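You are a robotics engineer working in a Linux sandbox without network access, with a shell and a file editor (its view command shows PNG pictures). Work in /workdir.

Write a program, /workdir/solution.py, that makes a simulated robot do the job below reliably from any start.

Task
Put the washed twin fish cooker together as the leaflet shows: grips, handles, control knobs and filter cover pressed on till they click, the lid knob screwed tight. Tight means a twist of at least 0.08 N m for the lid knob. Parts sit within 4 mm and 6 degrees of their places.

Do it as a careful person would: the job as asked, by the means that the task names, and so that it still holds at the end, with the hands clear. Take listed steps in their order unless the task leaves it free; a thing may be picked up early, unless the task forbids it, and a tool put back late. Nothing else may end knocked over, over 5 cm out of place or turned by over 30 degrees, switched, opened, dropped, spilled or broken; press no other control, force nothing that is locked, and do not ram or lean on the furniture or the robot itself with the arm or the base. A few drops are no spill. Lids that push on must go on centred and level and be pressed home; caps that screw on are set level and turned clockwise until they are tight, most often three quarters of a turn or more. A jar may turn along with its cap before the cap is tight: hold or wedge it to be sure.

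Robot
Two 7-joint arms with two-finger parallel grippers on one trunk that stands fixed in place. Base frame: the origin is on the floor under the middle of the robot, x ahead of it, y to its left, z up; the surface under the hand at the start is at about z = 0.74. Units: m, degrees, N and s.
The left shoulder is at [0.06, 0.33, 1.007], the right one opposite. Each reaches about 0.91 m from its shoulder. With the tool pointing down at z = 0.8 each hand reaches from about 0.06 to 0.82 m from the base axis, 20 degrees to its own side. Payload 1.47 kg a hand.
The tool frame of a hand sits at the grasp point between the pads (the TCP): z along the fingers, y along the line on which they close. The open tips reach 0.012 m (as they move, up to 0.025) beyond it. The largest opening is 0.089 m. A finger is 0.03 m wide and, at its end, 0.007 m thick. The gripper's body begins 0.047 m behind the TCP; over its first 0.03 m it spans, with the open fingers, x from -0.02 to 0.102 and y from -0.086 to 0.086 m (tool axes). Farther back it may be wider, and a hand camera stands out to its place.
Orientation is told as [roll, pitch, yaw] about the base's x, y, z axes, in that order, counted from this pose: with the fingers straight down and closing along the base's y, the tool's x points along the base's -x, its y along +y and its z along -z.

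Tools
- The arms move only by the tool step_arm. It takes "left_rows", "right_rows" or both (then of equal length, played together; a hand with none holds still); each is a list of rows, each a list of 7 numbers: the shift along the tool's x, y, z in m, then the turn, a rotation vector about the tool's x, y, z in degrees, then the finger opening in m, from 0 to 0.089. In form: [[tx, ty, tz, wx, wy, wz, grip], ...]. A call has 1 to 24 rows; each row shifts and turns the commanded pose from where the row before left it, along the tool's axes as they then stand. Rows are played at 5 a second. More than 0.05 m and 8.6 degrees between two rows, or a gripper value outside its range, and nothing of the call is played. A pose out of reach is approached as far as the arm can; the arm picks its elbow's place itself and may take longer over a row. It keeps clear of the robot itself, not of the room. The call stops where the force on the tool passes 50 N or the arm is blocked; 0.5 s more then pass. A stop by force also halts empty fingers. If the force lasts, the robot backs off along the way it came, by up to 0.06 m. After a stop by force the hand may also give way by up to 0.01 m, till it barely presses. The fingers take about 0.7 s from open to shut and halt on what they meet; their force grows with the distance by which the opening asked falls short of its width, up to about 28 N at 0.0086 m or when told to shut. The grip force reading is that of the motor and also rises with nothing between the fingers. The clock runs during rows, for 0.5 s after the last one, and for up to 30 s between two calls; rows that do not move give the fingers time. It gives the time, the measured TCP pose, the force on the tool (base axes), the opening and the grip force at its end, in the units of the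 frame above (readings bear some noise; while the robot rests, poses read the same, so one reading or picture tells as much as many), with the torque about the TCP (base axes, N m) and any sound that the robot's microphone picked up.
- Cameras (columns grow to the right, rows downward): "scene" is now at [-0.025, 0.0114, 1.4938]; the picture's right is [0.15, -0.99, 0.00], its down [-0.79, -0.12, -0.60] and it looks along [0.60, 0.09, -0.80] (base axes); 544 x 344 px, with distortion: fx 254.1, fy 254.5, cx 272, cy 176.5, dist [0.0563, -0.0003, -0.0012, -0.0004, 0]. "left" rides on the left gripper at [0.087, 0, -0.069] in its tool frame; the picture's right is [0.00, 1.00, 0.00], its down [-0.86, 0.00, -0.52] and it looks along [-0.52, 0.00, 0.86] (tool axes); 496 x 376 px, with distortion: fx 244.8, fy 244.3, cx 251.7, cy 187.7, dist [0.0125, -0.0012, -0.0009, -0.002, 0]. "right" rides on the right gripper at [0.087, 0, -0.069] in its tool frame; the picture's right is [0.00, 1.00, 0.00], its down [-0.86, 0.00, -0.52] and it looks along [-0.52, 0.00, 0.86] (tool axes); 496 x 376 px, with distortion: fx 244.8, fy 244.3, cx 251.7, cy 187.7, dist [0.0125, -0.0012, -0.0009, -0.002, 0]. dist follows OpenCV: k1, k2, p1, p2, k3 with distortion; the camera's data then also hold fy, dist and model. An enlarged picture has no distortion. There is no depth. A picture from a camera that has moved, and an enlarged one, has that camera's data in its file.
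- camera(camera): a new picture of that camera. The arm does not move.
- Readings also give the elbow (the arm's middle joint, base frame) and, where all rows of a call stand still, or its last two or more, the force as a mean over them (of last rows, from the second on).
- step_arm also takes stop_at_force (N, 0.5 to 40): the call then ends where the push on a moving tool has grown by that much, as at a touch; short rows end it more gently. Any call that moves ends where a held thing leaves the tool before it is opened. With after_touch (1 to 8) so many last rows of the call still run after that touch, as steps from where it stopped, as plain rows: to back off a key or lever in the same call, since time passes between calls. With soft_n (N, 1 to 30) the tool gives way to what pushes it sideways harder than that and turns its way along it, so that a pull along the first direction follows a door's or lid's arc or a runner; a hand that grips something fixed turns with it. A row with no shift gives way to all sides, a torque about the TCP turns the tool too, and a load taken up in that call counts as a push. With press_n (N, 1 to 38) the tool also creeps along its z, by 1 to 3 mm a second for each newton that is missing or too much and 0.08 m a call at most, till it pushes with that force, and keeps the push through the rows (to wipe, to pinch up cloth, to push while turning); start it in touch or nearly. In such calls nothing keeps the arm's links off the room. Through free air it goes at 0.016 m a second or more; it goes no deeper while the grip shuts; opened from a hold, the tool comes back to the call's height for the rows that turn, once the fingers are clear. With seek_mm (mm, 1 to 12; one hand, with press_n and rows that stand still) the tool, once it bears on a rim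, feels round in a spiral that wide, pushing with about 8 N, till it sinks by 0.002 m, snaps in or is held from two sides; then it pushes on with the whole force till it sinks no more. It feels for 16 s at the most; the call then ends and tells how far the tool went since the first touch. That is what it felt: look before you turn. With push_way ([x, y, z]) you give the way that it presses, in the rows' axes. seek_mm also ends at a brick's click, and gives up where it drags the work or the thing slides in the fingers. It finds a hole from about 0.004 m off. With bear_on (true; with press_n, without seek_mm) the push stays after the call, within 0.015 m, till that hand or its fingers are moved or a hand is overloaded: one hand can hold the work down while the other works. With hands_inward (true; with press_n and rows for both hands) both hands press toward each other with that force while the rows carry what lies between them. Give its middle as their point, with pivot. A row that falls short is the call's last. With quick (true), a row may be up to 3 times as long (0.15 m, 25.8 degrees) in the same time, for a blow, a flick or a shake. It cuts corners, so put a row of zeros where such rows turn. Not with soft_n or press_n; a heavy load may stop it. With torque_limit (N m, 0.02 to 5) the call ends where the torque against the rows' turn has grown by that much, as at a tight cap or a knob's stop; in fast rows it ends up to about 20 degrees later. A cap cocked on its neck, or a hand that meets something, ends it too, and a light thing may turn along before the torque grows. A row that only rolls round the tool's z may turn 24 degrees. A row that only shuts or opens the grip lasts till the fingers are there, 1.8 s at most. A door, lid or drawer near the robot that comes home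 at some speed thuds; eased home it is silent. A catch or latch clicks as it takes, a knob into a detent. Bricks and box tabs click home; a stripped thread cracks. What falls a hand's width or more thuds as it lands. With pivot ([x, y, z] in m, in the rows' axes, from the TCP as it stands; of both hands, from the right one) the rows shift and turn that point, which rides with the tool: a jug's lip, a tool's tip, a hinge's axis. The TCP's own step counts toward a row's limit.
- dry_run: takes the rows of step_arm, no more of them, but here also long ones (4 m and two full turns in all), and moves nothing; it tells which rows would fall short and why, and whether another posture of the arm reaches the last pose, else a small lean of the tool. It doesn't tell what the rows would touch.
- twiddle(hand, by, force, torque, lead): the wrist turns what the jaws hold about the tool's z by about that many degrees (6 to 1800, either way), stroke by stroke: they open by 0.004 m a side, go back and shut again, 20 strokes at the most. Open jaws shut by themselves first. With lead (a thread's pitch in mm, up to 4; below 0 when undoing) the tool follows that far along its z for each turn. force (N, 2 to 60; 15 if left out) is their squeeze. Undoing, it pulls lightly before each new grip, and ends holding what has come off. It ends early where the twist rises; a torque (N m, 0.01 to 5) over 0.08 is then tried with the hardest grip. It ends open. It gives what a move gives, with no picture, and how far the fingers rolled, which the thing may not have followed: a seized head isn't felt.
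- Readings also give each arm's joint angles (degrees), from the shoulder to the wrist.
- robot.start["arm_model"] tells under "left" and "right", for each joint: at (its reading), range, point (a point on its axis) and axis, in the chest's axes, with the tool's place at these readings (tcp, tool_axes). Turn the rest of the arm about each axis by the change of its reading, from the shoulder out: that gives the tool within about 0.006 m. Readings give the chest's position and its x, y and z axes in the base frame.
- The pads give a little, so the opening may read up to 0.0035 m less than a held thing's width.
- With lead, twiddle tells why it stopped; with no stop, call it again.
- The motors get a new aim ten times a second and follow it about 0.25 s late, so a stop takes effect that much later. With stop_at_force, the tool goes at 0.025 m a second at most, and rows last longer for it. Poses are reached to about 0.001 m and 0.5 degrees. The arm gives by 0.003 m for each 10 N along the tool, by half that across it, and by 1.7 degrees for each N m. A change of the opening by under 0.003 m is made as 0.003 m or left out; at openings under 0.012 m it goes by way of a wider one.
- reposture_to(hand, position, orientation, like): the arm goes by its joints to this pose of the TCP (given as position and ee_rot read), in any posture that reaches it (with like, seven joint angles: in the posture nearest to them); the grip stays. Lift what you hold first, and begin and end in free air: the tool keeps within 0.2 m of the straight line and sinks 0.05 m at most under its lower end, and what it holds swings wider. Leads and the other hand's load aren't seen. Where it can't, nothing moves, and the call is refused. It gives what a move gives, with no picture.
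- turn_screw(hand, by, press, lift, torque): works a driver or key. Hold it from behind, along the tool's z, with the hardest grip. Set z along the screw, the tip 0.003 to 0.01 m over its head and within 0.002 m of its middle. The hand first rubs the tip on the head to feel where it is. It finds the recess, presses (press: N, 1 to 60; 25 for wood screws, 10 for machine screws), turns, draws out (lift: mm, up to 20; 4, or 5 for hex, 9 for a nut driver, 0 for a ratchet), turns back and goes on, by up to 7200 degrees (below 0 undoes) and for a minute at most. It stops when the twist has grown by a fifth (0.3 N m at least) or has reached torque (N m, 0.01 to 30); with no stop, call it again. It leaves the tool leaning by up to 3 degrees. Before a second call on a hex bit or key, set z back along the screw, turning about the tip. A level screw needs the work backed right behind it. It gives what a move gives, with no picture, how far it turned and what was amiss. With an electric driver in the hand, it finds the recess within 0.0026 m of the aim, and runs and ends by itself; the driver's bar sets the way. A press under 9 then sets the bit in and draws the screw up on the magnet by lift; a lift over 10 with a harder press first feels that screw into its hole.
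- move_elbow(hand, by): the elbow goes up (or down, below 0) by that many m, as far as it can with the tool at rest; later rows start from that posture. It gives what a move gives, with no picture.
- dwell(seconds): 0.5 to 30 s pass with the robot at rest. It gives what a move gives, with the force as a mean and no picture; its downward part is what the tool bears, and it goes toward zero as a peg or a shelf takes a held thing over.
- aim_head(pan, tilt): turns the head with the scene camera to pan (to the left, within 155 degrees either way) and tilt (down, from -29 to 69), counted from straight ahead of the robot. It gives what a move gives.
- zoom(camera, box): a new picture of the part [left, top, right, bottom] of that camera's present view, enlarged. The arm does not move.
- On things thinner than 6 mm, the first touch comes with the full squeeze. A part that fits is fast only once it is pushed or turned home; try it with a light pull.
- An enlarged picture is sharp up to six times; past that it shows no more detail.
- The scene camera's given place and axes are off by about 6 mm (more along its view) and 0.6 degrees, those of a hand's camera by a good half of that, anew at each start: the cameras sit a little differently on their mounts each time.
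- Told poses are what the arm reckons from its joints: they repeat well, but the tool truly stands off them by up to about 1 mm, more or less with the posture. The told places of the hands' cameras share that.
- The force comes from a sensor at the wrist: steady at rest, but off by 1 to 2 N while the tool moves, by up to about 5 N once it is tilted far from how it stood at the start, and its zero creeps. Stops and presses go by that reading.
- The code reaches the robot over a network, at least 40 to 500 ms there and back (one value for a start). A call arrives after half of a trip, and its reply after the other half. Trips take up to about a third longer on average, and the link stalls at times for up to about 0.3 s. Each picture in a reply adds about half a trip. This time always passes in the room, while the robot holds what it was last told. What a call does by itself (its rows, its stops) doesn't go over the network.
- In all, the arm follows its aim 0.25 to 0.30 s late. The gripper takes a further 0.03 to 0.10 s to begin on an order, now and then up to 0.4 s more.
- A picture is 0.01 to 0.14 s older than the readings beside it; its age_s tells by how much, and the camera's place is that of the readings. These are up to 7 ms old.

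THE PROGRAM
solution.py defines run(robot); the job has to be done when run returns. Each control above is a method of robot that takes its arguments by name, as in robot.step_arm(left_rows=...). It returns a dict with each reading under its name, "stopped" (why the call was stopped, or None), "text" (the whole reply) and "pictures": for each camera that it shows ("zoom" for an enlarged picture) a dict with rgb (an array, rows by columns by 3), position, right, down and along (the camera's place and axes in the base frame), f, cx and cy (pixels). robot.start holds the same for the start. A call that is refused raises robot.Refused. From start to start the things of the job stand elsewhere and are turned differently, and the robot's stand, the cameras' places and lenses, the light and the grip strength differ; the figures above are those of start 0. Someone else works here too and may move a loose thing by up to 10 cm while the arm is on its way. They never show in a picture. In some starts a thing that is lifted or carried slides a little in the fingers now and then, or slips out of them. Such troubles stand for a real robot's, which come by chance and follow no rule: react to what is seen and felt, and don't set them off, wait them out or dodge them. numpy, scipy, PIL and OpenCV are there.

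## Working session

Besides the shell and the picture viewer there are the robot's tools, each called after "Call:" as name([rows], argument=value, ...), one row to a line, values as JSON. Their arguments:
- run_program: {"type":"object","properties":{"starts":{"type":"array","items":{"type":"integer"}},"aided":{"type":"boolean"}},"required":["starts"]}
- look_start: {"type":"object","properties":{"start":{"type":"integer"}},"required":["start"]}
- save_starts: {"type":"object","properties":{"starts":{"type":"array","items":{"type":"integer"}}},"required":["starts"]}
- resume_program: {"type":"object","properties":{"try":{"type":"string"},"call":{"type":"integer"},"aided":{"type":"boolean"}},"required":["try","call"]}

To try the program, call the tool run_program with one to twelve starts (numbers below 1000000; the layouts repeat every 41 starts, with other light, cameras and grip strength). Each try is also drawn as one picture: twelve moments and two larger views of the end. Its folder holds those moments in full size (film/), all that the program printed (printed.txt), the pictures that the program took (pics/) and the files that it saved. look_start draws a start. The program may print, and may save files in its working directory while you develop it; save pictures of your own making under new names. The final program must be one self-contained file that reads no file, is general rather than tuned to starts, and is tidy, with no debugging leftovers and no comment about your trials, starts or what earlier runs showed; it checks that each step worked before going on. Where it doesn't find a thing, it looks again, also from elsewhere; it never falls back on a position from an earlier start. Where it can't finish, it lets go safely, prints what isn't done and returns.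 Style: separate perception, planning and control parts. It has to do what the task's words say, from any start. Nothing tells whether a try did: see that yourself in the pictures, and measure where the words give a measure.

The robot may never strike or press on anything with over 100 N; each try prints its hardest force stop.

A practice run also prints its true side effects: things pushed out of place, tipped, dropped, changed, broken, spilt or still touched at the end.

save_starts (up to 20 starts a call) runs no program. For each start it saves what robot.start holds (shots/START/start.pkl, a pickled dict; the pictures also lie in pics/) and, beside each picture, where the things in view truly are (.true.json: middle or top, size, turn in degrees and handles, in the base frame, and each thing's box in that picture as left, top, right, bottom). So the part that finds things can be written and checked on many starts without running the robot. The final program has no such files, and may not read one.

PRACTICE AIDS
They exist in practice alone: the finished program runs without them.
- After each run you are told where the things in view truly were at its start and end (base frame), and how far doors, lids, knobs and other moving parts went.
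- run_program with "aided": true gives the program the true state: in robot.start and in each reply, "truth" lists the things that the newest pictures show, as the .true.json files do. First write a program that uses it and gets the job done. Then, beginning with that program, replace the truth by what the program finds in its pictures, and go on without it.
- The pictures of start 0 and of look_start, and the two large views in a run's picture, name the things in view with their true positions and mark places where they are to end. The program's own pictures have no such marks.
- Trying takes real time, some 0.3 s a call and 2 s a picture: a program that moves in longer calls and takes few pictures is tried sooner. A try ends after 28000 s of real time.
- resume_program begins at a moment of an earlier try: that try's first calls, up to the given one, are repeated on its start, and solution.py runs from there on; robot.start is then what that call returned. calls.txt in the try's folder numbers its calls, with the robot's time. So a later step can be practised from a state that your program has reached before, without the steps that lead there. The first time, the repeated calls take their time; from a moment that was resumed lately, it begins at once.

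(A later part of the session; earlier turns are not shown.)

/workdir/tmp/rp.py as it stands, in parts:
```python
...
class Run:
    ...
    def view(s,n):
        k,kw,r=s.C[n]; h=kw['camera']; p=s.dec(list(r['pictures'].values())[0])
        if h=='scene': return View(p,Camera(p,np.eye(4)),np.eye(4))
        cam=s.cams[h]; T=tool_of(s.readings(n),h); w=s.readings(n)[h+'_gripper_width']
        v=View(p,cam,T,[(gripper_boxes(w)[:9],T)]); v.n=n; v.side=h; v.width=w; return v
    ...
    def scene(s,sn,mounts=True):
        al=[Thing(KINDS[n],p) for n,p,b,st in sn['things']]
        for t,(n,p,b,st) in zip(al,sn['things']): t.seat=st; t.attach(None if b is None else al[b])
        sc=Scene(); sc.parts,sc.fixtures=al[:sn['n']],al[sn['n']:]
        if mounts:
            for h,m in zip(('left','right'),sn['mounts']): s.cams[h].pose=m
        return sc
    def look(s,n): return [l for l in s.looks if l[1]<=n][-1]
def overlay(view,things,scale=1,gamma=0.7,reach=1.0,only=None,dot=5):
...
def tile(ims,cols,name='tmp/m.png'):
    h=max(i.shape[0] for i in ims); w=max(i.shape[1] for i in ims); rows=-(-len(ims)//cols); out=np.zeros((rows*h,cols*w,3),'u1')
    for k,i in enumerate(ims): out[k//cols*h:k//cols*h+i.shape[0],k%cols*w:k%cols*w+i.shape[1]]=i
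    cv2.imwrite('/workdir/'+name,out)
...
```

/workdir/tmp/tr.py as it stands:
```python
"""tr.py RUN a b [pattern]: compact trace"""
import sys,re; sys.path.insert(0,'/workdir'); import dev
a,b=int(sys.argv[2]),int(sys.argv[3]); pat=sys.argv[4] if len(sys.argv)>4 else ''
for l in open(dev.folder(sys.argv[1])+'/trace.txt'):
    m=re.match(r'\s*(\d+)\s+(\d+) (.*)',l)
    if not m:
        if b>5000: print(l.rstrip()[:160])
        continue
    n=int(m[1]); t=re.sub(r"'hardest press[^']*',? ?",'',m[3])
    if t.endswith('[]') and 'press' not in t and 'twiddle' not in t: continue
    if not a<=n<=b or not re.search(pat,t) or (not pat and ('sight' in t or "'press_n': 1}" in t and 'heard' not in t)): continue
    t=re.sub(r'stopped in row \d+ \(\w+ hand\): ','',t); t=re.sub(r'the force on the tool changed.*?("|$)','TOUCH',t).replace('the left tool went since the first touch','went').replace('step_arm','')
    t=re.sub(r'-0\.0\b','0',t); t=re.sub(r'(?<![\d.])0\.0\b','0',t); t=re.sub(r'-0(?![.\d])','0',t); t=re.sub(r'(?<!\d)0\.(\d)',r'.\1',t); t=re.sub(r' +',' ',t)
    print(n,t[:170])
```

View /workdir/runs/030_start51/film.png

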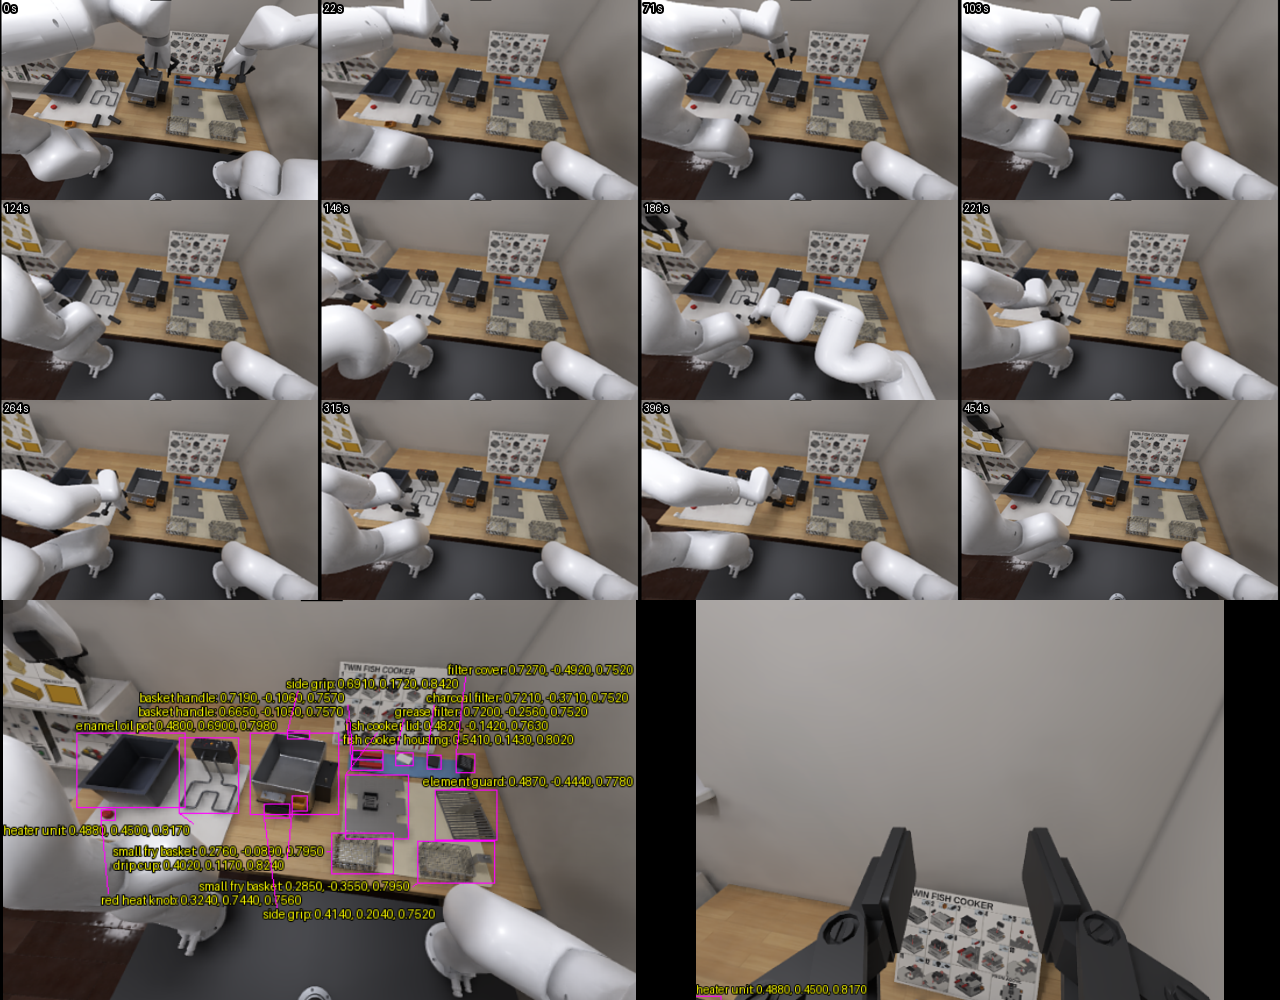

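```bash
cd /workdir && cat src/d_vision.py | sed -n 95,281p; sed -n 95,264p src/e_search.py
```

```text
def hidden(points, eye, boxes, shrink=0.0):
    """Which points lie behind one of the boxes."""
    if not len(points):
        return np.zeros(0, bool)
    low, high = np.minimum(points.min(0), eye), np.maximum(points.max(0), eye)
    boxes = boxes[((boxes[:, 1] > low) & (boxes[:, 0] < high)).all(1)]
    inset = np.minimum(shrink, 0.4 * (boxes[:, 1] - boxes[:, 0]))
    slope = 1 / ((eye - points) + 1e-12)[:, None]
    a = (boxes[:, 0] + inset - points[:, None]) * slope
    b = (boxes[:, 1] - inset - points[:, None]) * slope
    enter, leave = np.minimum(a, b).max(2), np.maximum(a, b).min(2)
    return ((enter < leave) & (leave > 0) & (enter < 1)).any(1)


def ramp(values, zero, one):
    return np.clip((values - zero) / (one - zero), 0, 1)


def colour_classes(rgb, white):
    """How well colours fit each of the named ones, from 0 to 1."""
    rgb = rgb.astype(np.float32) + 10
    light = rgb.mean(-1) / (white + 10)
    green, blue = rgb[..., 1] / rgb[..., 0], rgb[..., 2] / rgb[..., 0]
    plain = ramp(rgb.min(-1) / rgb.max(-1), 0.55, 0.75)
    return np.stack([ramp(light, 0.65, 0.45) * ramp(green, 0.5, 0.7),
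                     ramp(light, 0.25, 0.4) * plain,
                     ramp(light, 0.65, 0.9) * plain,
                     ramp(green, 0.62, 0.48) * ramp(blue / green, 0.6, 0.75),
                     ramp(blue, 0.45, 0.32) * ramp(blue / green, 0.75, 0.6),
                     ramp(blue, 1.2, 1.45),
                     ramp(blue, 0.78, 0.68) * ramp(green, 0.6, 0.7)], -1).astype(np.float32)


def showing_edges(shape, eye):
    """The edge points that show from an eye in the shape's frame: rows, places, outward directions, shades."""
    to_eye = unit(eye - shape.rows[:, :3])
    along, a, b = ((shape.rows[:, i:i + 3] * to_eye).sum(1) for i in (3, 6, 9))
    shown = ((a > 0) != (b > 0)) | ((shape.rows[:, 14] > 0) & (np.minimum(a, b) > 0.15))
    shown &= np.abs(along) < 0.97
    rows, inner = shape.rows[shown], (np.minimum(a, b) > 0)[shown, None]
    face_a, face_b = rows[:, 6:9], rows[:, 9:12]
    across = unit(np.cross(rows[:, 3:6], to_eye[shown]))
    across *= np.sign(dot(across, face_a + np.where(inner, -face_b, face_b)))
    points = rows[:, :3] + rows[:, 12:13] * np.where(inner, unit(face_a + face_b), across)
    shades = np.where((inner & (dot(face_a, face_b) < 0.9))[:, 0], 0, rows[:, 13])
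    unrounded = rows[:, :3] + 1.42 * rows[:, 12:13] * unit(face_a + face_b)
    keep = ~hidden(unrounded + 0.4 * MM * across, eye, shape.boxes, 0.3 * MM)
    return rows[keep], points[keep], across[keep], shades[keep]


class Edges:
    """The edge points of a thing that a view should show."""

    def __init__(self, thing, view, others):
        self.thing, self.view, place = thing, view, thing.pose
        rows, points, across, shades = showing_edges(thing.kind.shape, apply(inverse(place), view.eye))
        keep = view.shows(apply(place, points), [other for other in others if other is not thing])
        self.local, self.along, self.across, self.shades = points[keep], rows[keep, 3:6], across[keep], shades[keep]

    def measure(self, reach):
        """Looks across each point for the picture's edge, within the reach.

        Returns the points, their gradients, the edges' offsets and how much each is to be trusted.
        """
        view, place = self.view, self.thing.pose
        points = apply(place, self.local)
        pixels, depths = view.project(points)
        along, outward = (view.project(apply(place, self.local + 1e-4 * way))[0] - pixels
                          for way in (self.along, self.across))
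        along = unit(along)
        normals = along[:, ::-1] * (1, -1)
        normals *= np.sign(dot(normals, outward))
        scale = view.f / depths
        reaches = np.clip(reach * scale, 1.6, 40)[:, None]
        steps = np.arange(-np.ceil(reaches.max()) - 2, np.ceil(reaches.max()) + 3)
        line = pixels[:, None] + steps[:, None] * normals[:, None]
        colours = np.array([view.sample(view.smooth, line + k * along[:, None]) for k in (-1.5, 0, 1.5)])
        before, on, after = colours - colours.mean(3, keepdims=True) * (self.shades == SHINY)[:, None, None]
        profile = (before + on + after) / 3
        slope, askew = (profile[:, 2:] - profile[:, :-2]) / 2, (after - before)[:, 1:-1] / 3
        strength = np.sqrt((slope ** 2).mean(2))
        straight = ramp(np.sqrt((askew ** 2).mean(2)) / (strength + 1e-3), 0.8, 0.35)[:, 1:-1]
        strength *= np.where(slope.mean(2) * self.shades[:, None] < -0.3 * strength, 0.2, 1.0)
        left, middle, right, steps = strength[:, :-2], strength[:, 1:-1], strength[:, 2:], steps[2:-2]
        near = steps / reaches
        merit = np.sqrt(middle) * np.exp(-0.7 * near ** 2) * straight
        merit *= (middle >= left) & (middle > right) & (np.abs(near) <= 1)
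        best = (np.arange(len(merit)), merit.argmax(1))
        bend = np.minimum(left[best] - 2 * middle[best] + right[best], -1e-6)
        offsets = steps[best[1]] + np.clip((left[best] - right[best]) / (2 * bend), -0.5, 0.5)
        trust = (merit[best] > 0) * straight[best] * ramp(middle[best], 0.8, 3.5)
        trust *= ramp((offsets / reaches[:, 0]) ** 2, 1, 0) ** 2
        noise = 3 * np.hypot(0.5, 0.3 * MM * scale)
        return points, view.gradient(pixels, normals) / (depths * noise)[:, None], offsets / noise, trust


def doubt(across, up, tilt, spin):
    """How far a pose may be off: sideways and up in mm, in tilt and spin in degrees. As an information matrix."""
    return np.diag(np.r_[np.array([across, across, up]) * MM, np.radians([tilt, tilt, spin])] ** -2.0)


def doubt_at_pads(place, tool, width, shifts, turns):
    """The doubt of a pose, given in mm and degrees along the tool's axes for the point between the pads."""
    pads = apply(tool, (0, 0, tip_reach(width) - 0.008)) - place[:3, 3]
    to_tool = block_diag(tool[:3, :3].T, tool[:3, :3].T)
    to_tool[:3, 3:] = tool[:3, :3].T @ np.cross(np.eye(3), pads).T
    return to_tool.T @ np.diag(np.r_[np.array(shifts) * MM, np.radians(turns)] ** -2.0) @ to_tool


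VAST, WIDE, NARROW = (12, 10, 8, 6, 4, 3, 2, 1.5, 1), (6, 5, 4, 3, 2, 1.5, 1, 1), (2.5, 2, 1.5, 1, 1)


def fit(doubts, views, things, reaches):
    """Moves the keys of doubts till the edges of the things meet those in the views.

    A key is a camera, or a thing that moves with what is fixed to it. Returns the share of each thing's edges that was found.
    """
    columns = {item: np.arange(6 * i, 6 * i + 6) for i, item in enumerate([*doubts, *views])}
    prior = block_diag(*doubts.values(), *[doubt(0.5, 0.5, 0.07, 0.07)] * len(views))
    starts, state = {item: item.pose for item in doubts}, np.zeros(len(prior))
    movers = [item for item in doubts if isinstance(item, Thing)]
    for number, reach in enumerate(reaches):
        if number % 3 == 0:
            sights = [(bearer, Edges(rider, view, things)) for rider in dict.fromkeys([*movers, *things])
                      if (bearer := rider.borne_by(movers, True)) for view in views]
            sights = [(thing, edges) for thing, edges in sights if len(edges.local) > 3]
        matrix, vector, found = prior.copy(), -prior @ state, {thing: [np.zeros(4)] for thing in movers}
        for thing, edges in sights:
            view = edges.view
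            points, gradients, offsets, trust = edges.measure(reach * MM)
            by_view = -np.c_[gradients, np.cross(points - view.eye, gradients)]
            blocks = {thing: np.c_[gradients, np.cross(points - thing.pose[:3, 3], gradients)], view: by_view}
            if view.camera in doubts:
                blocks[view.camera] = (by_view.reshape(-1, 3) @ view.carrier[:3, :3]).reshape(-1, 6)
            jacobian, index = np.hstack(list(blocks.values())), np.concatenate([columns[item] for item in blocks])
            matrix[np.ix_(index, index)] += jacobian.T @ (jacobian * trust[:, None])
            vector[index] += jacobian.T @ (offsets * trust)
            found[thing].append(trust)
        state += np.linalg.solve(matrix, vector)
        for item in doubts:
            item.pose = nudged(starts[item], state[columns[item]])
        for view in views:
            view.place(state[columns[view]])
    for view in views:
        view.place()
    return {thing: np.concatenate(trusts).mean() for thing, trusts in found.items()}


def fit_best(thing, guesses, views, things):
    """Fits a thing from each guess (pose, doubt, reaches, handicap) and keeps the best. Returns its share found."""
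    results = []
    for thing.pose, its_doubt, reaches, handicap in guesses:
        share = fit({thing: its_doubt}, views, things, reaches)[thing]
        results.append((share * (1 - handicap), share, thing.pose))
    _, share, thing.pose = max(results, key=lambda result: result[0])
    return share


def beside(place, distance=4 * MM, count=4):
    """Poses a little to each side, from which a fit can get past a like edge next to the right one."""
    return [place @ pose((*shift, 0)) for shift in circle(distance, count=count)]


def calibrate_on_fingers(camera, views):
    """Finds where a hand's camera sits from the open fingers in its views."""
    fingers, views = Thing(FINGERS, np.eye(4)), [view.in_carrier() for view in views]
    doubts = {fingers: doubt(0.01, 0.01, 0.01, 0.01), camera: doubt(4, 4, 0.3, 0.3)}
    told, results = camera.pose, []
    for shift in (0, -5, 5):
        camera.pose = shifted(told, (shift * MM, 0, 0))
        for view in views:
            view.place()
        results.append((fit(doubts, views, [], VAST)[fingers], camera.pose))
    camera.pose = max(results, key=lambda result: result[0])[1]


def colour_match(thing, views, things):
    """How well the thing's spots show their colours, from 0 to 1."""
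    shape, matches = thing.kind.shape, [np.full(1, 0.5)]
    if not len(shape.spots):
        return 1.0
    points = apply(thing.pose, shape.spots)
    for view in views:
        classes = colour_classes(view.sample(view.rgb, view.project(points)[0][None])[0], view.white)
        shown = view.shows(points, [other for other in things if other is not thing])
        matches.append(classes[shown, shape.colours[shown]])
    return np.concatenate(matches).mean()
    chosen = []
    for view in sorted(views, key=size, reverse=True):
        if len(chosen) < count and size(view) > 0 and all(np.linalg.norm(view.eye - v.eye) > 0.01 for v in chosen):
            chosen.append(view)
    return chosen


def turn_to_pointer(knob, views, things):
    """Turns a knob's pose to the line on its top."""
    angles = np.arange(0, 360, 2)
    sines, cosines = np.sin(np.radians(angles)), np.cos(np.radians(angles))
    local = np.array([np.c_[r * sines, -r * cosines, np.full(len(angles), 17.2)] for r in range(5, 12)])
    points, total = apply(knob.pose, local * MM), np.zeros(len(angles))
    for view in views:
        colours = view.sample(view.smooth, view.project(points)[0])
        sides = [np.roll(colours, steps, 1) - colours for steps in (-11, 11)]
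        ridge = np.sqrt(np.maximum(sides[0] * sides[1], 0)).mean(2)
        shown = view.shows(points.reshape(-1, 3), [thing for thing in things if thing is not knob])
        total += np.median(ridge * shown.reshape(ridge.shape), 0)
    total = sum(np.roll(total, steps) for steps in range(-3, 4))
    line = Thing(POINTER, knob.pose @ flat(0, 0, 0, angles[total.argmax()]))
    fit({line: doubt(1, 0.1, 0.1, 12)}, views, [], (1.5, 1, 1, 0.7))
    knob.pose = knob.pose @ flat(0, 0, 0, yaw_of(inverse(knob.pose) @ line.pose))


class Scene:
    """What is known about the room: the parts, and the fixtures that are to be left alone."""

    SHOWS, LIKELY, SURE = 0.22, 0.3, 0.45

    def __init__(self):
        self.parts, self.fixtures = [], []

    def all(self, kind):
        return [thing for thing in self.parts + self.fixtures if thing.kind is kind]

    def on_table(self, points, margin=0.0):
        table = self.all(TABLE)[0]
        return (np.abs(apply(inverse(table.pose), points)[..., :2]) < table.boxes[0, 1, :2] - margin).all(-1)

    def mat_depths(self, points):
        """How far inside the rim of a mat the points lie. Off the mats that is negative."""
        depths = [(mat.boxes[0, 1, :2] - np.abs(apply(inverse(mat.pose), points)[..., :2])).min(-1)
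                  for mat in self.all(WIDE_MAT) + self.all(NARROW_MAT)]
        return np.max(depths + [np.full(points.shape[:-1], -1.0)], 0)

    def vacant(self, thing):
        """Whether a thing that seems to be seen is over the table, and not where another is known to be."""
        if thing.kind is TABLE:
            return True
        peers = self.all(thing.kind) if thing.kind.fixed else self.parts
        bodies = [(other.hull if other.kind is thing.kind else other.boxes, other.pose) for other in peers + self.all(LEAFLET)]
        core = np.linspace((*thing.middle[:2], thing.corners[:, 2].min() + 2 * MM), thing.middle, 4)
        return self.on_table(thing.middle) and not (bodies and Space(bodies).distance(core).min() < 0)

    def score(self, thing, support, views):
        """How well a thing matches the views. None can reach into the table."""
        possible = thing.kind.fixed or ramp(thing.corners[:, 2].min(), TABLE_TOP - 0.012, TABLE_TOP - 0.005)
        return possible * support * (0.3 + 0.7 * colour_match(thing, views, self.parts))

    def sight(self, kind, chart, views):
        """The best match for a kind of thing that isn't known yet, and its score."""
        best, size = (None, 0.0), np.ptp(kind.shape.boxes[..., :2])
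        for angle, floor in itertools.product(kind.rests, kind.floors):
            guesses = (Thing(kind, place) for place in chart.matches(kind, resting(kind, angle), floor))
            for thing in itertools.islice(filter(self.vacant, guesses), 4 if size > 0.1 else 8):
                close = best_views(thing, views, 4)
                if kind.fixed:
                    support = fit({thing: doubt(15, 0.3, 0.05, 3)}, close, self.parts, (14, 12, 9, 6, 4, 3))
                else:
                    support = fit({thing: doubt(6, 6, np.degrees(0.008 / size), 8)}, close, self.parts, (8, *WIDE[:-1]))
                score = self.score(thing, support[thing], close)
                if score > best[1] and self.vacant(thing):
                    best = thing, score
        return best

    def find(self, kinds, views, low, high, cell):
        """Looks in the views for those things of the kinds that aren't known yet."""
        chart = Chart([view for view in views if view.whole], low, high, cell)
        for kind in kinds:
            for _ in range(kind.count - len(self.all(kind))):
                thing, score = self.sight(kind, chart, views)
                if score > (0.1 if kind.fixed else self.LIKELY):
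                    (self.fixtures if kind.fixed else self.parts).append(thing)

    def lies(self, thing):
        """The ways in which a thing may lie where it is, on a mat, off it or on its rim: (pose, doubt, handicap)."""
        def grounded(place, floor):
            return raised(place, floor - apply(place, corners(thing.boxes))[..., 2].min())

        level, middle = thing.kind.at_rest(thing.pose), thing.middle
        points = apply(level, corners(thing.boxes).reshape(-1, 3))
        depths = self.mat_depths(points[points[:, 2] < points[:, 2].min() + 4 * MM])
        result = [(grounded(level, MAT_TOP), doubt(4, 0.2, 0.1, 6), 0.3 * (depths.max() < -5 * MM)),
                  (grounded(level, TABLE_TOP), doubt(4, 0.2, 0.1, 6), 0.3 * (depths.max() > 5 * MM))]
        if depths.max() > -5 * MM and self.mat_depths(middle) < 5 * MM:
            inward = self.mat_depths(middle + MM * np.eye(3)) - self.mat_depths(middle)
            lean = min(np.degrees(np.arctan2(MAT_TOP - TABLE_TOP, -depths.min())), 30)
            result += [(grounded(place, TABLE_TOP), doubt(4, 0.7, 0.4 * lean, 6), 0.06)
                       for place in (thing.pose, about(middle, turn(np.cross(inward, UP), lean)) @ level)]
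        return result

    def measure(self, thing, views, reaches=WIDE):
        """Refines the pose of a loose thing. Returns how well it matches the views."""
        free = doubt(4, 3, np.degrees(0.005 / np.ptp(thing.boxes[..., :2])), 6)
        fit({thing: free}, views, self.parts, reaches)
        guesses = [(place, its_doubt, reaches, handicap) for place, its_doubt, handicap in self.lies(thing)]
        fit_best(thing, guesses + [(thing.pose, free, NARROW, 0.35)], views, self.parts)
        sliding = doubt(3, 0.1, 0.1, 2)
        guesses = [(place, sliding, NARROW, 0.02) for place in beside(thing.pose)]
        share = fit_best(thing, guesses + [(thing.pose, sliding, NARROW, 0)], views, self.parts)
        if thing.kind.pointer and thing.pose[2, 2] > 0.5:
            turn_to_pointer(thing, views, self.parts)
            share = fit({thing: doubt(1, 0.2, 0.1, 0.1)}, views, self.parts, NARROW)[thing]
        return self.score(thing, share, views)

    def calibrate(self, views):
        """Fits the cameras of the views, which are known to see their fingers right, along with the parts."""
        for reaches in (WIDE, NARROW):
            doubts = {view.camera: doubt_at_pads(view.camera.pose, np.eye(4), WIDEST, (0.4, 0.4, 0.4), (0.4, 0.4, 0.4))
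                      for view in views}
            for part in self.parts:
                self.measure(part, best_views(part, views, 4), reaches)
                if alike(part.pose, part.kind.at_rest(part.pose), MM, 0.5):
                    doubts[part] = doubt(4, 0.3, 0.1, 3)
            fit(doubts, views, self.parts, reaches)

    def survey_table(self, views):
        """Measures the table, and with it the walls, from near by."""
        table = self.all(TABLE)[0]
        places = [table.pose, *beside(table.pose, 0.01), *beside(table.pose, 0.025, 8)]
        fit_best(table, [(place, doubt(25, 0.3, 0.05, 2), (20, 14, 10, 7, 5, 4, 3), 0) for place in places], views, self.parts)

    def refind(self, thing, views, radius):
        """Measures a thing, and looks around it in case that it has been moved. Returns how well it matches."""
        score, everything = self.measure(thing, views), self.parts
        riders = [part for part in self.parts if part.borne_by([thing])]
        size = np.ptp(thing.boxes[..., :2])
        chart = Chart([view for view in views if view.whole], thing.middle[:2] - radius - size,
                      thing.middle[:2] + radius + size, 3 * MM if size + radius > 0.2 else 2 * MM)
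        self.parts = [part for part in everything if part not in riders]
        rival, rival_score = self.sight(merged(thing, riders) if len(riders) > 1 else thing.kind, chart, views)
        self.parts = everything
        if rival_score > max(score + 0.1, self.LIKELY):
            thing.pose = rival.pose
            score = self.measure(thing, views)
        return score

    def gauge(self, thing, views):
        """Refines the pose of the cooker or of a part in it, which may have been pushed. Tells whether it shows."""
        before, height = thing.pose, (thing.base.pose @ thing.seat)[2, 3] if thing.base else TABLE_TOP
        place, play = flat(*before[:2, 3], height, yaw_of(before)), (0.1, 0.03)
        guesses = [(guess, doubt(4, *play, 2), WIDE, 0.08) for guess in (place, *beside(place))]
        shows = fit_best(thing, guesses + [(place, doubt(1, *play, 0.4), NARROW, 0)], views, self.parts) > self.SHOWS
        if not shows:
            thing.pose = before
        elif thing.kind.pointer:
            turn_to_pointer(thing, views, self.parts)
        return shows

    def gauge_load(self, hand, views):
        """Checks whether what a hand holds has slid or turned between the pads. Returns its share found."""
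        load = hand.load
        firm = doubt_at_pads(load.pose, hand.pose, hand.width, (0.1, 0.1, 0.1), (0.1, 0.1, 0.1))
        loose = doubt_at_pads(load.pose, hand.pose, hand.width, (3, 0.5, 3), (1, 5, 1))
        guesses = [(load.pose, firm, NARROW, 0), (load.pose, loose, WIDE, 0.2), (load.pose, loose, VAST, 0.25)]
        share = fit_best(load, guesses, views, self.parts)
        if load.kind.pointer and load.pose[2, 2] > 0.5:
            turn_to_pointer(load, views[-1:], self.parts)
        return share
```

```bash
cd /workdir && cat tmp/rp.py
```

```text
"""replay helpers: views of a run by call number, snapshots, overlays"""
import sys,time,json,glob,pickle; sys.path.insert(0,'/workdir'); sys.path.insert(0,'/workdir/tmp')
import dev
exec(dev.source('h'))
KINDS={k.name:k for k in PARTS+[TABLE,WIDE_MAT,NARROW_MAT,LEAFLET,WALL,UNSEEN,STAND]}
TN={'housing':'fish cooker housing','pot':'enamel oil pot','heater':'heater unit','guard':'element guard','basket':'small fry basket','lid':'fish cooker lid','red knob':'red heat knob','white knob':'white timer knob','handle':'basket handle'}
def tool_of(st,h): return pose(st[h+'_position'],Rotation.from_euler('xyz',st[h+'_ee_rot'],degrees=True).as_matrix())@DOWN
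def mmv(v,d=1): return '('+' '.join(f'{x/MM:.{d}f}' for x in v)+')'
def ps(p,d=0): return f"{mmv(p[:3,3],d)}y{yaw_of(p):.{d}f}t{tilt_of(p):.{d}f}"
def dv(a,b,frame=None):
    d=difference(a,b); R=np.eye(3) if frame is None else frame[:3,:3].T
    return mmv(R@d[:3])+'['+' '.join(f'{x:.1f}' for x in np.degrees(R@d[3:]))+']'
def start_truth(n):
    out=[]
    for f in sorted(glob.glob(f'/workdir/shots/{n%41}/pics/*.true.json')): out+=json.load(open(f))['things']
    return out
def terr(th,truth,num=False):
    c=[t for t in truth if t['name']==TN.get(th.kind.name,th.kind.name)]
    if not c: return None if num else ''
    b=th.boxes; m=apply(th.pose,(b[:,0].min(0)+b[:,1].max(0))/2)
    t=min(c,key=lambda t:np.linalg.norm(m-t['centre']))
    if num: return np.r_[(m-t['centre'])/MM,wrapped(yaw_of(th.pose)-t['yaw'],max(th.kind.period,1)),tilt_of(th.pose)-t['tilt']]
    return f"ERR{mmv(m-t['centre'],1)}y{wrapped(yaw_of(th.pose)-t['yaw'],max(th.kind.period,1)):.1f}t{tilt_of(th.pose):.0f}/{t['tilt']}"
class Run:
    def __init__(s,run,origin=None):
        s.dir=dev.folder(run); s.C=dev.calls(run,False); s.start=int(s.dir.split('start')[-1].split('_')[0])
        st=(dev.calls(origin,False) if origin else s.C)[0][2]; P={k:s.dec(p) for k,p in st['pictures'].items()}
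        s.cams={h:Camera(P[h],tool_of(st,h)) for h in('left','right')}; s.first=P; s.looks=[]
        for c in s.cams.values(): c.told=c.pose
        try:
            with open(s.dir+'/looks.pkl','rb') as f:
                while True: s.looks.append(pickle.load(f))
        except (EOFError,FileNotFoundError): pass
    def dec(s,p): return {**p,'rgb':cv2.imdecode(p['png'],1)}
    def readings(s,n):
        while 'left_position' not in s.C[n][2]: n-=1
        return s.C[n][2]
    def truth(s,n):
        t=s.C[n][2].get('truth') or []
        return t.get('things',[]) if isinstance(t,dict) else t
    def pics(s,a=0,b=10**9,side=None): return [n for n,(k,kw,r) in enumerate(s.C) if k in('camera','zoom') and a<=n<=b and kw['camera']!='scene' and side in(None,kw['camera'])]
    def view(s,n):
        k,kw,r=s.C[n]; h=kw['camera']; p=s.dec(list(r['pictures'].values())[0])
        if h=='scene': return View(p,Camera(p,np.eye(4)),np.eye(4))
        cam=s.cams[h]; T=tool_of(s.readings(n),h); w=s.readings(n)[h+'_gripper_width']
        v=View(p,cam,T,[(gripper_boxes(w)[:9],T)]); v.n=n; v.side=h; v.width=w; return v
    def state(s,k): return pickle.load(open(f'{s.dir}/state_{k}.pkl','rb'))
    def scene(s,sn,mounts=True):
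        al=[Thing(KINDS[n],p) for n,p,b,st in sn['things']]
        for t,(n,p,b,st) in zip(al,sn['things']): t.seat=st; t.attach(None if b is None else al[b])
        sc=Scene(); sc.parts,sc.fixtures=al[:sn['n']],al[sn['n']:]
        if mounts:
            for h,m in zip(('left','right'),sn['mounts']): s.cams[h].pose=m
        return sc
    def look(s,n): return [l for l in s.looks if l[1]<=n][-1]
def overlay(view,things,scale=1,gamma=0.7,reach=1.0,only=None,dot=5):
    im=((view.rgb[...,::-1]/255.)**gamma*255).astype('u1')
    if scale!=1: im=cv2.resize(im,None,fx=scale,fy=scale,interpolation=cv2.INTER_CUBIC)
    im=np.ascontiguousarray(im)
    for t in only or things:
        e=Edges(t,view,things)
        if len(e.local)<1: continue
        pts,g,o,tr=e.measure(reach*MM)
        for p,k in zip(view.project(pts)[0],tr):
            q=(p+0.5)*scale-0.5; cv2.circle(im,(int(q[0]*8),int(q[1]*8)),dot,(0,255,0) if k>0.3 else (0,0,255),-1,cv2.LINE_AA,3)
    return im
def tile(ims,cols,name='tmp/m.png'):
    h=max(i.shape[0] for i in ims); w=max(i.shape[1] for i in ims); rows=-(-len(ims)//cols); out=np.zeros((rows*h,cols*w,3),'u1')
    for k,i in enumerate(ims): out[k//cols*h:k//cols*h+i.shape[0],k%cols*w:k%cols*w+i.shape[1]]=i
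    cv2.imwrite('/workdir/'+name,out)
def crop(view,things,thing,px=220,size=None,only=None,plain=False):
    p,d=view.project(thing.middle); r=max(12,(size or np.ptp(thing.corners,axis=0).max()*0.9)*view.f/d); k=px/(2*r)
    v=overlay(view,things,k,only=only or [thing],dot=6) if not plain else cv2.resize(((view.rgb[...,::-1]/255.)**0.7*255).astype('u1'),None,fx=k,fy=k,interpolation=cv2.INTER_CUBIC)
    v=cv2.copyMakeBorder(v,px,px,px,px,0); c=((p+0.5)*k+px).astype(int).clip(px//2,np.array(v.shape[1::-1])-px//2-1)
    return v[c[1]-px//2:c[1]+px//2,c[0]-px//2:c[0]+px//2].copy()
def survey_views(R):
    end=[int(l.split()[0]) for l in open(R.dir+'/trace.txt') if 'mount left' in l][0]
    return [R.view(n) for n in R.pics(0,end)]
def first_state(R): return R.state(0 if glob.glob(R.dir+'/state_0.pkl') else 'end')
class FakeLink:
    def __init__(s,R): s.readings={**R.C[0][2],'pictures':R.first}
def crew_at(R,n,sn=None):
    """hands, scene and planner as they were after call n"""
    L=FakeLink(R); H=[Hand(L,'left',(0,15,-15),(0.41,0.29,0.15),20),Hand(L,'right',*RIGHT)]
    L.readings=R.readings(n); sn=sn or R.look(n)[3]; S=R.scene(sn)
    for h,m in zip(H,sn['mounts']): h.camera.pose=m
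    return H,S,Planner(S,H)
RIGHT=((30,44,17),(0.44,0.09,0.55),90)
```

```bash
cd /workdir/tmp && cat > lk.py <<'EOF'
"""python lk.py RUN cols scale n.. : pictures with the estimate after that call overlaid"""
from rp import *
R=Run(sys.argv[1]); ims=[]
for a in sys.argv[4:]:
    n=int(a.rstrip('p')); l=[l for l in R.looks if n in [v[0] for v in l[2]]] or [R.look(n)]
    S=R.scene(l[-1][3]); v=R.view(n)
    ims.append(overlay(v,[] if a.endswith('p') else S.parts,float(sys.argv[3])))
    cv2.putText(ims[-1],str(n),(4,16),0,0.6,(0,255,255),2)
tile(ims,int(sys.argv[2]))
EOF
python lk.py 030_start51 2 1.3 158 183 186 186p
```

```text
(no output)
```

View /workdir/tmp/m.png

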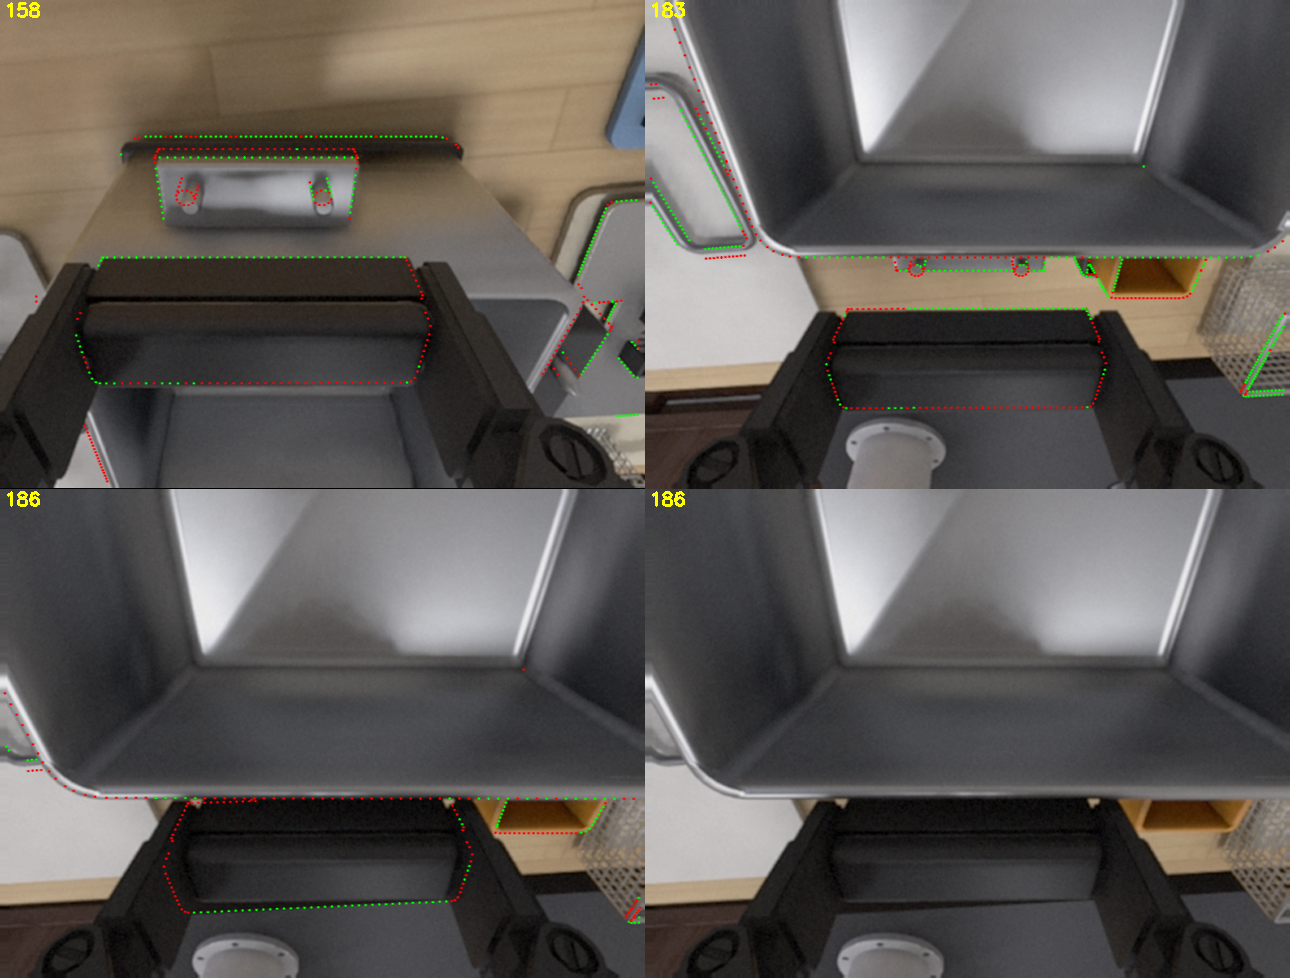

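```bash
cd /workdir/tmp && cat > st1.py <<'EOF'
import re,glob,sys,numpy as np
for d in sorted(sum([glob.glob(f'/workdir/runs/{r}_start*') for r in sys.argv[1:]],[])):
    step=''; out=[]; prev=''
    for l in open(d+'/trace.txt'):
        if 'STEP' in l: step=' '.join(l.split()[3:5])
        m=re.search(r'^\s*(\d+).*load ([\d.]+) \((.*?)\)\[(.*?)\] ?(?:ERR\((.*?)\)y(\S+?)t(\d+)/(\d+))?',l)
        if m:
            s=np.array(m[3].split(),float); r=np.array(m[4].split(),float); e=np.array(m[5].split(),float) if m[5] else np.zeros(3)
            if np.linalg.norm(s)>1 or np.abs(r[:2]).max()>1.5 or 3.2<np.linalg.norm(e)<30 or (m[7] and abs(int(m[7])-int(m[8]))>2 and np.linalg.norm(e)<30):
                out.append(f"{m[1]} {step} {m[2]} d({m[3]})[{m[4]}] E({m[5]})t{m[7]}/{m[8]}".replace('-0.0','0').replace('0.0','0'))
    print(d[-11:]); [print('  ',o) for o in out[:9]]
EOF
python st1.py 030
```

```text
030_start44
   78 1 side 0.57 d(1.6 -0.2 -3.3)[-0.9 1.8 -1.9] E(2 1 1)t2/7
   164 3 pot 0.88 d(0.5 0.9 1.3)[-0.5 0.1 -0.4] E(1 -0 0)t1/1
   188 4 heater 0.37 d(-0.5 -1.1 2.5)[0.6 -0.3 0] E(3 1 2)t1/1
   191 4 heater 0.57 d(2.3 1.3 1.4)[-0.7 0.7 0.4] E(2 0 1)t1/1
   343 8 basket 0.58 d(5.5 -0.2 4.3)[-0.3 4.3 0.3] E(-1 0 0)t4/5
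   347 8 basket 0.66 d(2.7 -0.8 -0.8)[0.4 0.5 0.1] E(3 1 1)t0/0
   368 9 basket 0.61 d(2.2 0.2 -0.8)[0.1 0.2 -0.3] E(1 0 0)t0/0
   651 15 lid 0.59 d(0.2 0.1 0.8)[-0.1 4.6 0] E(None)tNone/None
   653 15 lid 0.64 d(1.4 0.1 -0.1)[-0.2 5.2 0] E(None)tNone/None
030_start47
030_start51
   186 2 side 0.52 d(5.8 -0.9 -6.8)[2.0 0.4 -0.7] E(7 0 7)t2/0
   188 2 side 0.42 d(1.5 -0.4 -1.0)[1.4 0.3 -0.8] E(8 1 8)t1/2
   190 2 side 0.38 d(4.9 -0.6 -3.6)[1.5 -0.7 -0.7] E(13 1 11)t1/3
   196 2 side 0.22 d(0 0 0)[0 0 0] E(13 0 11)t1/4
   198 2 side 0.33 d(-4.4 -0.3 0.5)[-2.5 -9.9 2.3] E(11 2 10)t10/4
   200 2 side 0.58 d(-4.3 -0.1 2.5)[-0.4 -19.5 -0.1] E(9 1 8)t24/6
030_start52
   97 1 side 0.79 d(0.3 0 2.9)[0.3 -0.6 -0.1] E(1 -0 1)t1/0
030_start53
   125 3 pot 0.50 d(-3.5 -2.6 0.9)[1.2 -0.4 -0.2] E(1 -2 3)t1/2
   377 11 handle 0.79 d(-2.8 0.7 3.0)[-0.1 -1.2 0] E(1 3 -3)t1/0
030_start54
   105 1 side 0.80 d(-0.6 1.1 0.9)[-2.0 -2.1 2.2] E(-0 -1 -2)t2/6
030_start55
   268 7 guard 0.78 d(-0.3 0.4 2.9)[0 0.1 -0.1] E(0 -0 -0)t0/0
030_start56
   156 3 pot 0.83 d(-0.8 2.5 2.1)[-1.2 0.1 0.1] E(1 0 -1)t2/2
   265 7 guard 0.48 d(-0.4 0.5 2.4)[-0.7 -0.9 -0.7] E(1 -1 4)t1/1
   268 7 guard 0.88 d(-1.7 -0.9 3.7)[0.6 2.3 0.5] E(-1 -0 -0)t2/2
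030_start57
   151 3 pot 0.88 d(-2.4 5.3 4.6)[-2.7 -0.4 -0.2] E(1 1 -2)t3/3
   220 6 white 0.70 d(0 0 0)[-0.1 0 0.8] E(-2 -1 3)t0/3
   394 10 handle 0.71 d(0.3 0.3 -1.3)[-0.1 0 -0.6] E(1 -1 1)t1/0
030_start58
   101 2 side 0.79 d(-0.1 0 3.1)[0.1 -0.7 -0.2] E(-0 1 0)t1/0
   276 7 guard 0.75 d(0 -0.2 6.2)[-0.1 0 0] E(-1 0 1)t0/1
   327 9 basket 0.53 d(-1.3 0.3 1.1)[-0.2 -2.2 0.1] E(2 0 4)t2/6
   330 9 basket 0.49 d(0 0 0.1)[0 0 0] E(2 1 5)t0/3
   367 10 handle 0.61 d(0.9 -0.2 0.8)[0 2.4 0.2] E(1 1 2)t2/2
030_start59
   335 7 guard 0.80 d(-0.3 0.6 4.1)[-0.2 0.3 -0.3] E(-1 -0 0)t0/0
030_start60
   146 3 pot 0.78 d(-2.0 -0.6 2.8)[0.5 -0.6 0.2] E(-1 1 -1)t2/2
   188 4 heater 0.41 d(0 -0.1 -0.1)[0.1 0 0] E(-1 0 5)t0/0
   191 4 heater 0.44 d(0 -0.2 -0.1)[0.1 0 0] E(-1 0 4)t0/1
   227 5 red 0.77 d(0 0 0)[0 0 0.4] E(1 0 -1)t0/3
   341 8 basket 0.59 d(-1.2 1.1 -0.8)[-0.5 0.9 0.7] E(-0 0 0)t1/0
   390 10 handle 0.75 d(1.0 -0.2 2.6)[0.1 3.6 0.3] E(1 -0 1)t4/4
   448 12 lid 0.61 d(0.5 -0.1 2.6)[0 2.3 0.2] E(-0 -0 0)t2/2
```

```bash
cd /workdir/tmp && grep -n "STEP\|SETBACK" ../runs/030_start44/trace.txt | cut -c1-110 | sed -n 9,22p; python tr.py 030_start44 425 530 | cut -c1-170 | head -70
```

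```text
201: 305   614 SETBACK the left hand was stopped in row 8 (left hand): the held thing left the tool; the comma
217: 332   662 STEP 8 basket real 860s
231: 355   708 STEP 9 basket real 909s
245: 378   753 STEP 10 handle real 960s
282: 425   833 STEP 11 handle real 1060s
311: 464   899 STEP 12 lid real 1129s
326: 481   934 STEP 13 grease filter real 1168s
350: 526  1013 STEP 14 charcoal filter real 1239s
374: 571  1091 STEP 15 lid knob real 1305s
397: 632  1322 SETBACK the lid knob doesn't get tight on its seat
433: 673  1392 SETBACK the lid knob doesn't get tight on its seat
447: 693  1428 SETBACK the lid knob met something on its way down
449: 696  1435 SETBACK the lid knob met something on its way down
465: 712  1458 SETBACK the lid isn't where it was
425  gauge housing .63 (-.5 -.3 0)[0 0 -.1]ERR(0 1 0)y0t0/0
425  gauge pot .84 (-.2 -.1 0)[0 0 0]ERR(0 1 0)y0t0/0 due (.6 .3 0)[0 0 .2]
425  gauge guard .66 (-1.2 5.7 0)[0 0 -.3]ERR(-1 10 0)y0t0/0 due (10.2 1.7 0)[0 0 -.2]
425  gauge basket .52 (-.1 .2 0)[0 0 0]ERR(-1 2 0)y-2t0/0 due (1.0 .1 0)[0 0 -.4]
425  gauge basket .50 (-.2 -.2 -.3)[0 0 -.2]ERR(0 0 0)y0t0/0 due (-.4 .7 0)[0 0 -.1]
425 STEP 11 handle real 1060s
425  plan left FINAL hold (0 47 30)y-90t175 tilt 5 open 46/24 to (728 288 872)y91t0 .2s
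430  measure handle .84 (706 -16 748)y1t0 (0 .1 .4)[0 0 0] ERR(0 0 0)y0t0/0
433  gripped 23.9 28.6 [-.6, -.2, -.4]
436  load .73 (0 0 0)[0 0 0] ERR(0 0 0)y1t0/0
436  gauge basket .68 (-1.7 .4 0)[0 0 -.1]ERR(-1 1 0)y0t0/0 due (0 2.4 0)[0 0 -.2]
440  load .72 (0 0 0)[0 0 0] ERR(0 1 0)y1t0/0
440  gauge basket .67 (0 -.1 0)[0 0 -.1]ERR(-2 0 0)y0t0/0 due (-.1 2.4 0)[0 0 -.3]
442  > (678.5 287.6 912.9) F [-.4, -.2, -1.0] w 23.9 ["TOUCH]
443  landed False (.1 0 21.7)[-.1 .3 0]
444  load .72 (0 0 0)[0 0 0] ERR(0 1 1)y1t0/0
444  gauge basket .66 (-.5 .1 0)[0 0 0]ERR(-1 0 0)y0t0/0 due (-.1 2.9 0)[0 0 -.3]
445  > (678.8 287.5 903.4) F [-.4, -.3, .2] w 23.9 ["TOUCH]
445  landed True (0 -.8 1.1)[0 .3 0]
446  > {'press_n': 24} (678.4 287.4 901.9) F [-.2, .2, 22.3] w 23.9 ['heard: snap']
452  gauge housing .63 (.1 -.1 0)[0 0 0]ERR(0 1 0)y0t0/0
453  gauge pot .87 (.5 .2 0)[0 0 0]ERR(1 1 0)y0t0/0 due (.7 -.2 0)[0 0 .3]
453  gauge guard .65 (.7 .3 0)[0 0 0]ERR(-1 11 0)y0t0/0 due (10.5 1.0 0)[0 0 -.2]
453  gauge basket .59 (.6 .1 0)[0 0 .1]ERR(0 2 0)y-2t0/0 due (1.1 -.6 0)[0 0 -.4]
453  gauge basket .61 (.9 .1 0)[0 0 -.1]ERR(0 0 0)y0t0/0 due (.1 2.1 0)[0 0 -.3]
453  gauge handle .77 (-.2 0 0)[0 0 -.1]ERR(1 0 0)y0t0/0 due (-.7 2.3 0)[0 0 -.4]
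453  SHIFT basket by basket (-2.1 0 0)[0 0 -.3]
464  gauge housing .62 (.4 0 0)[0 0 0]ERR(0 1 0)y0t0/0
464  gauge pot .85 (-.1 0 0)[0 0 0]ERR(1 1 0)y0t0/0 due (.7 -.1 0)[0 0 .3]
464  gauge guard .64 (.1 .1 0)[0 0 0]ERR(0 11 0)y0t0/0 due (10.6 .9 0)[0 0 -.2]
464  gauge basket .57 (0 -2.5 0)[0 0 1.0]ERR(1 -1 0)y-1t0/0 due (-1.4 -.5 0)[0 0 .6]
464  gauge basket .61 (0 -.1 .2)[.1 .1 .2]ERR(0 1 0)y0t0/0 due (.2 -.1 0)[0 0 -.2]
464 STEP 12 lid real 1129s
464  plan left FINAL hold (0 22 32)y-90t180 tilt 0 open 88/66 to (587 234 861)y91t0 .3s
469  measure lid .80 (479 -59 748)y1t0 (.1 .1 .3)[0 0 0] ERR(1 0 0)y0t0/0
471  gripped 65.9 28.0 [-1.2, .9, .6]
474  load .73 (0 0 0)[0 0 0] ERR(0 1 -1)y0t0/0
476  load .72 (0 0 0)[0 0 0] ERR(1 0 0)y0t0/0
477  > (565.0 233.7 892.9) F [-.4, -.1, -2.9] w 65.9 ["TOUCH]
477  landed True (-.1 -.2 .4)[-.1 0 .2]
481  gauge housing .64 (-.5 .1 0)[0 0 -.1]ERR(0 2 0)y0t0/0
481  gauge pot .53 (-.1 0 0)[0 0 0]ERR(0 1 0)y0t0/0 due (.7 0 0)[0 0 .2]
481  gauge guard .00 (0 0 0)[0 0 0]ERR(-1 11 0)y0t0/0 due (10.6 .9 0)[0 0 -.2]
481  gauge basket .62 (-.2 .9 0)[0 0 -.3]ERR(0 0 0)y-1t0/0 due (-.5 -.4 0)[0 0 .3]
481  gauge basket .68 (-.5 0 0)[0 0 .1]ERR(-1 1 0)y0t0/0 due (.2 .5 0)[0 0 -.1]
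481  gauge lid .85 (.2 .2 0)[0 0 .3]ERR(0 0 -1)y0t0/0 due (.9 -.2 0)[0 0 .5]
481 STEP 13 grease filter real 1168s
481  plan right stage hold (0 0 24)y-90t180 tilt 0 open 79/57 to (525 0 748)y0t0 .7s
487  measure grease filter .86 (680 -133 748)y1t0 (-1.3 -.3 -.3)[0 0 0] ERR(0 0 0)y0t0/0
490  gripped 56.8 27.9 [.4, .2, -.9]
494  load .80 (0 0 0)[0 0 0] ERR(0 0 0)y0t0/0
496  > (525.1 1.0 773.0) F [.6, .1, -.1] w 56.8 ["TOUCH]
499  plan left FINAL hold (0 0 29)y0t180 tilt 0 open 63/41 to (565 234 889)y91t0 .1s
508  measure grease filter .76 (526 2 748)y0t0 (.4 1.8 .1)[0 0 -.2] ERR(1 1 0)y0t0/0
511  gripped 41.2 27.6 [-.5, -.1, -.1]
514  load .70 (0 0 0)[0 0 0] ERR(0 0 -1)y0t0/0
514  gauge lid .75 (.3 0 0)[0 0 0]ERR(0 0 -1)y0t0/0 due (.9 -.5 0)[0 0 .5]
519  load .75 (0 0 0)[0 0 0] ERR(0 0 0)y0t0/0
519  gauge lid .70 (0 0 0)[0 0 0]ERR(0 0 -1)y0t0/0 due (.9 -.4 0)[0 0 .5]
520  > (565.7 234.9 914.8) F [-.2, -.3, .4] w 41.2 ["TOUCH]
520  landed True (.5 -.6 15.0)[0 0 -.3]
525  gauge housing .65 (.2 0 0)[0 0 0]ERR(0 2 0)y0t0/0
526  gauge pot .49 (0 0 0)[0 0 0]ERR(1 1 0)y0t0/0 due (.7 0 0)[0 0 .2]
526  gauge guard .00 (0 0 0)[0 0 0]ERR(0 11 0)y0t0/0 due (10.6 .9 0)[0 0 -.2]
526  gauge basket .64 (.1 .5 0)[0 0 -.3]ERR(0 1 0)y-1t0/0 due (0 -.5 0)[0 0 0]
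526  gauge basket .68 (.1 0 0)[0 0 0]ERR(0 1 0)y0t0/0 due (.2 .4 0)[0 0 -.1]
526  gauge lid .76 (-.1 0 0)[0 0 0]ERR(0 0 -1)y0t0/0 due (.9 -.4 0)[0 0 .5]
526  gauge grease filter .73 (0 -.1 0)[0 0 -.2]ERR(0 0 0)y0t0/0 due (.6 -.4 0)[0 0 .4]
526 STEP 14 charcoal filter real 1239s
526  plan right stage hold (0 0 29)y0t180 tilt 0 open 63/41 to (500 -50 748)y90t0 .3s
```

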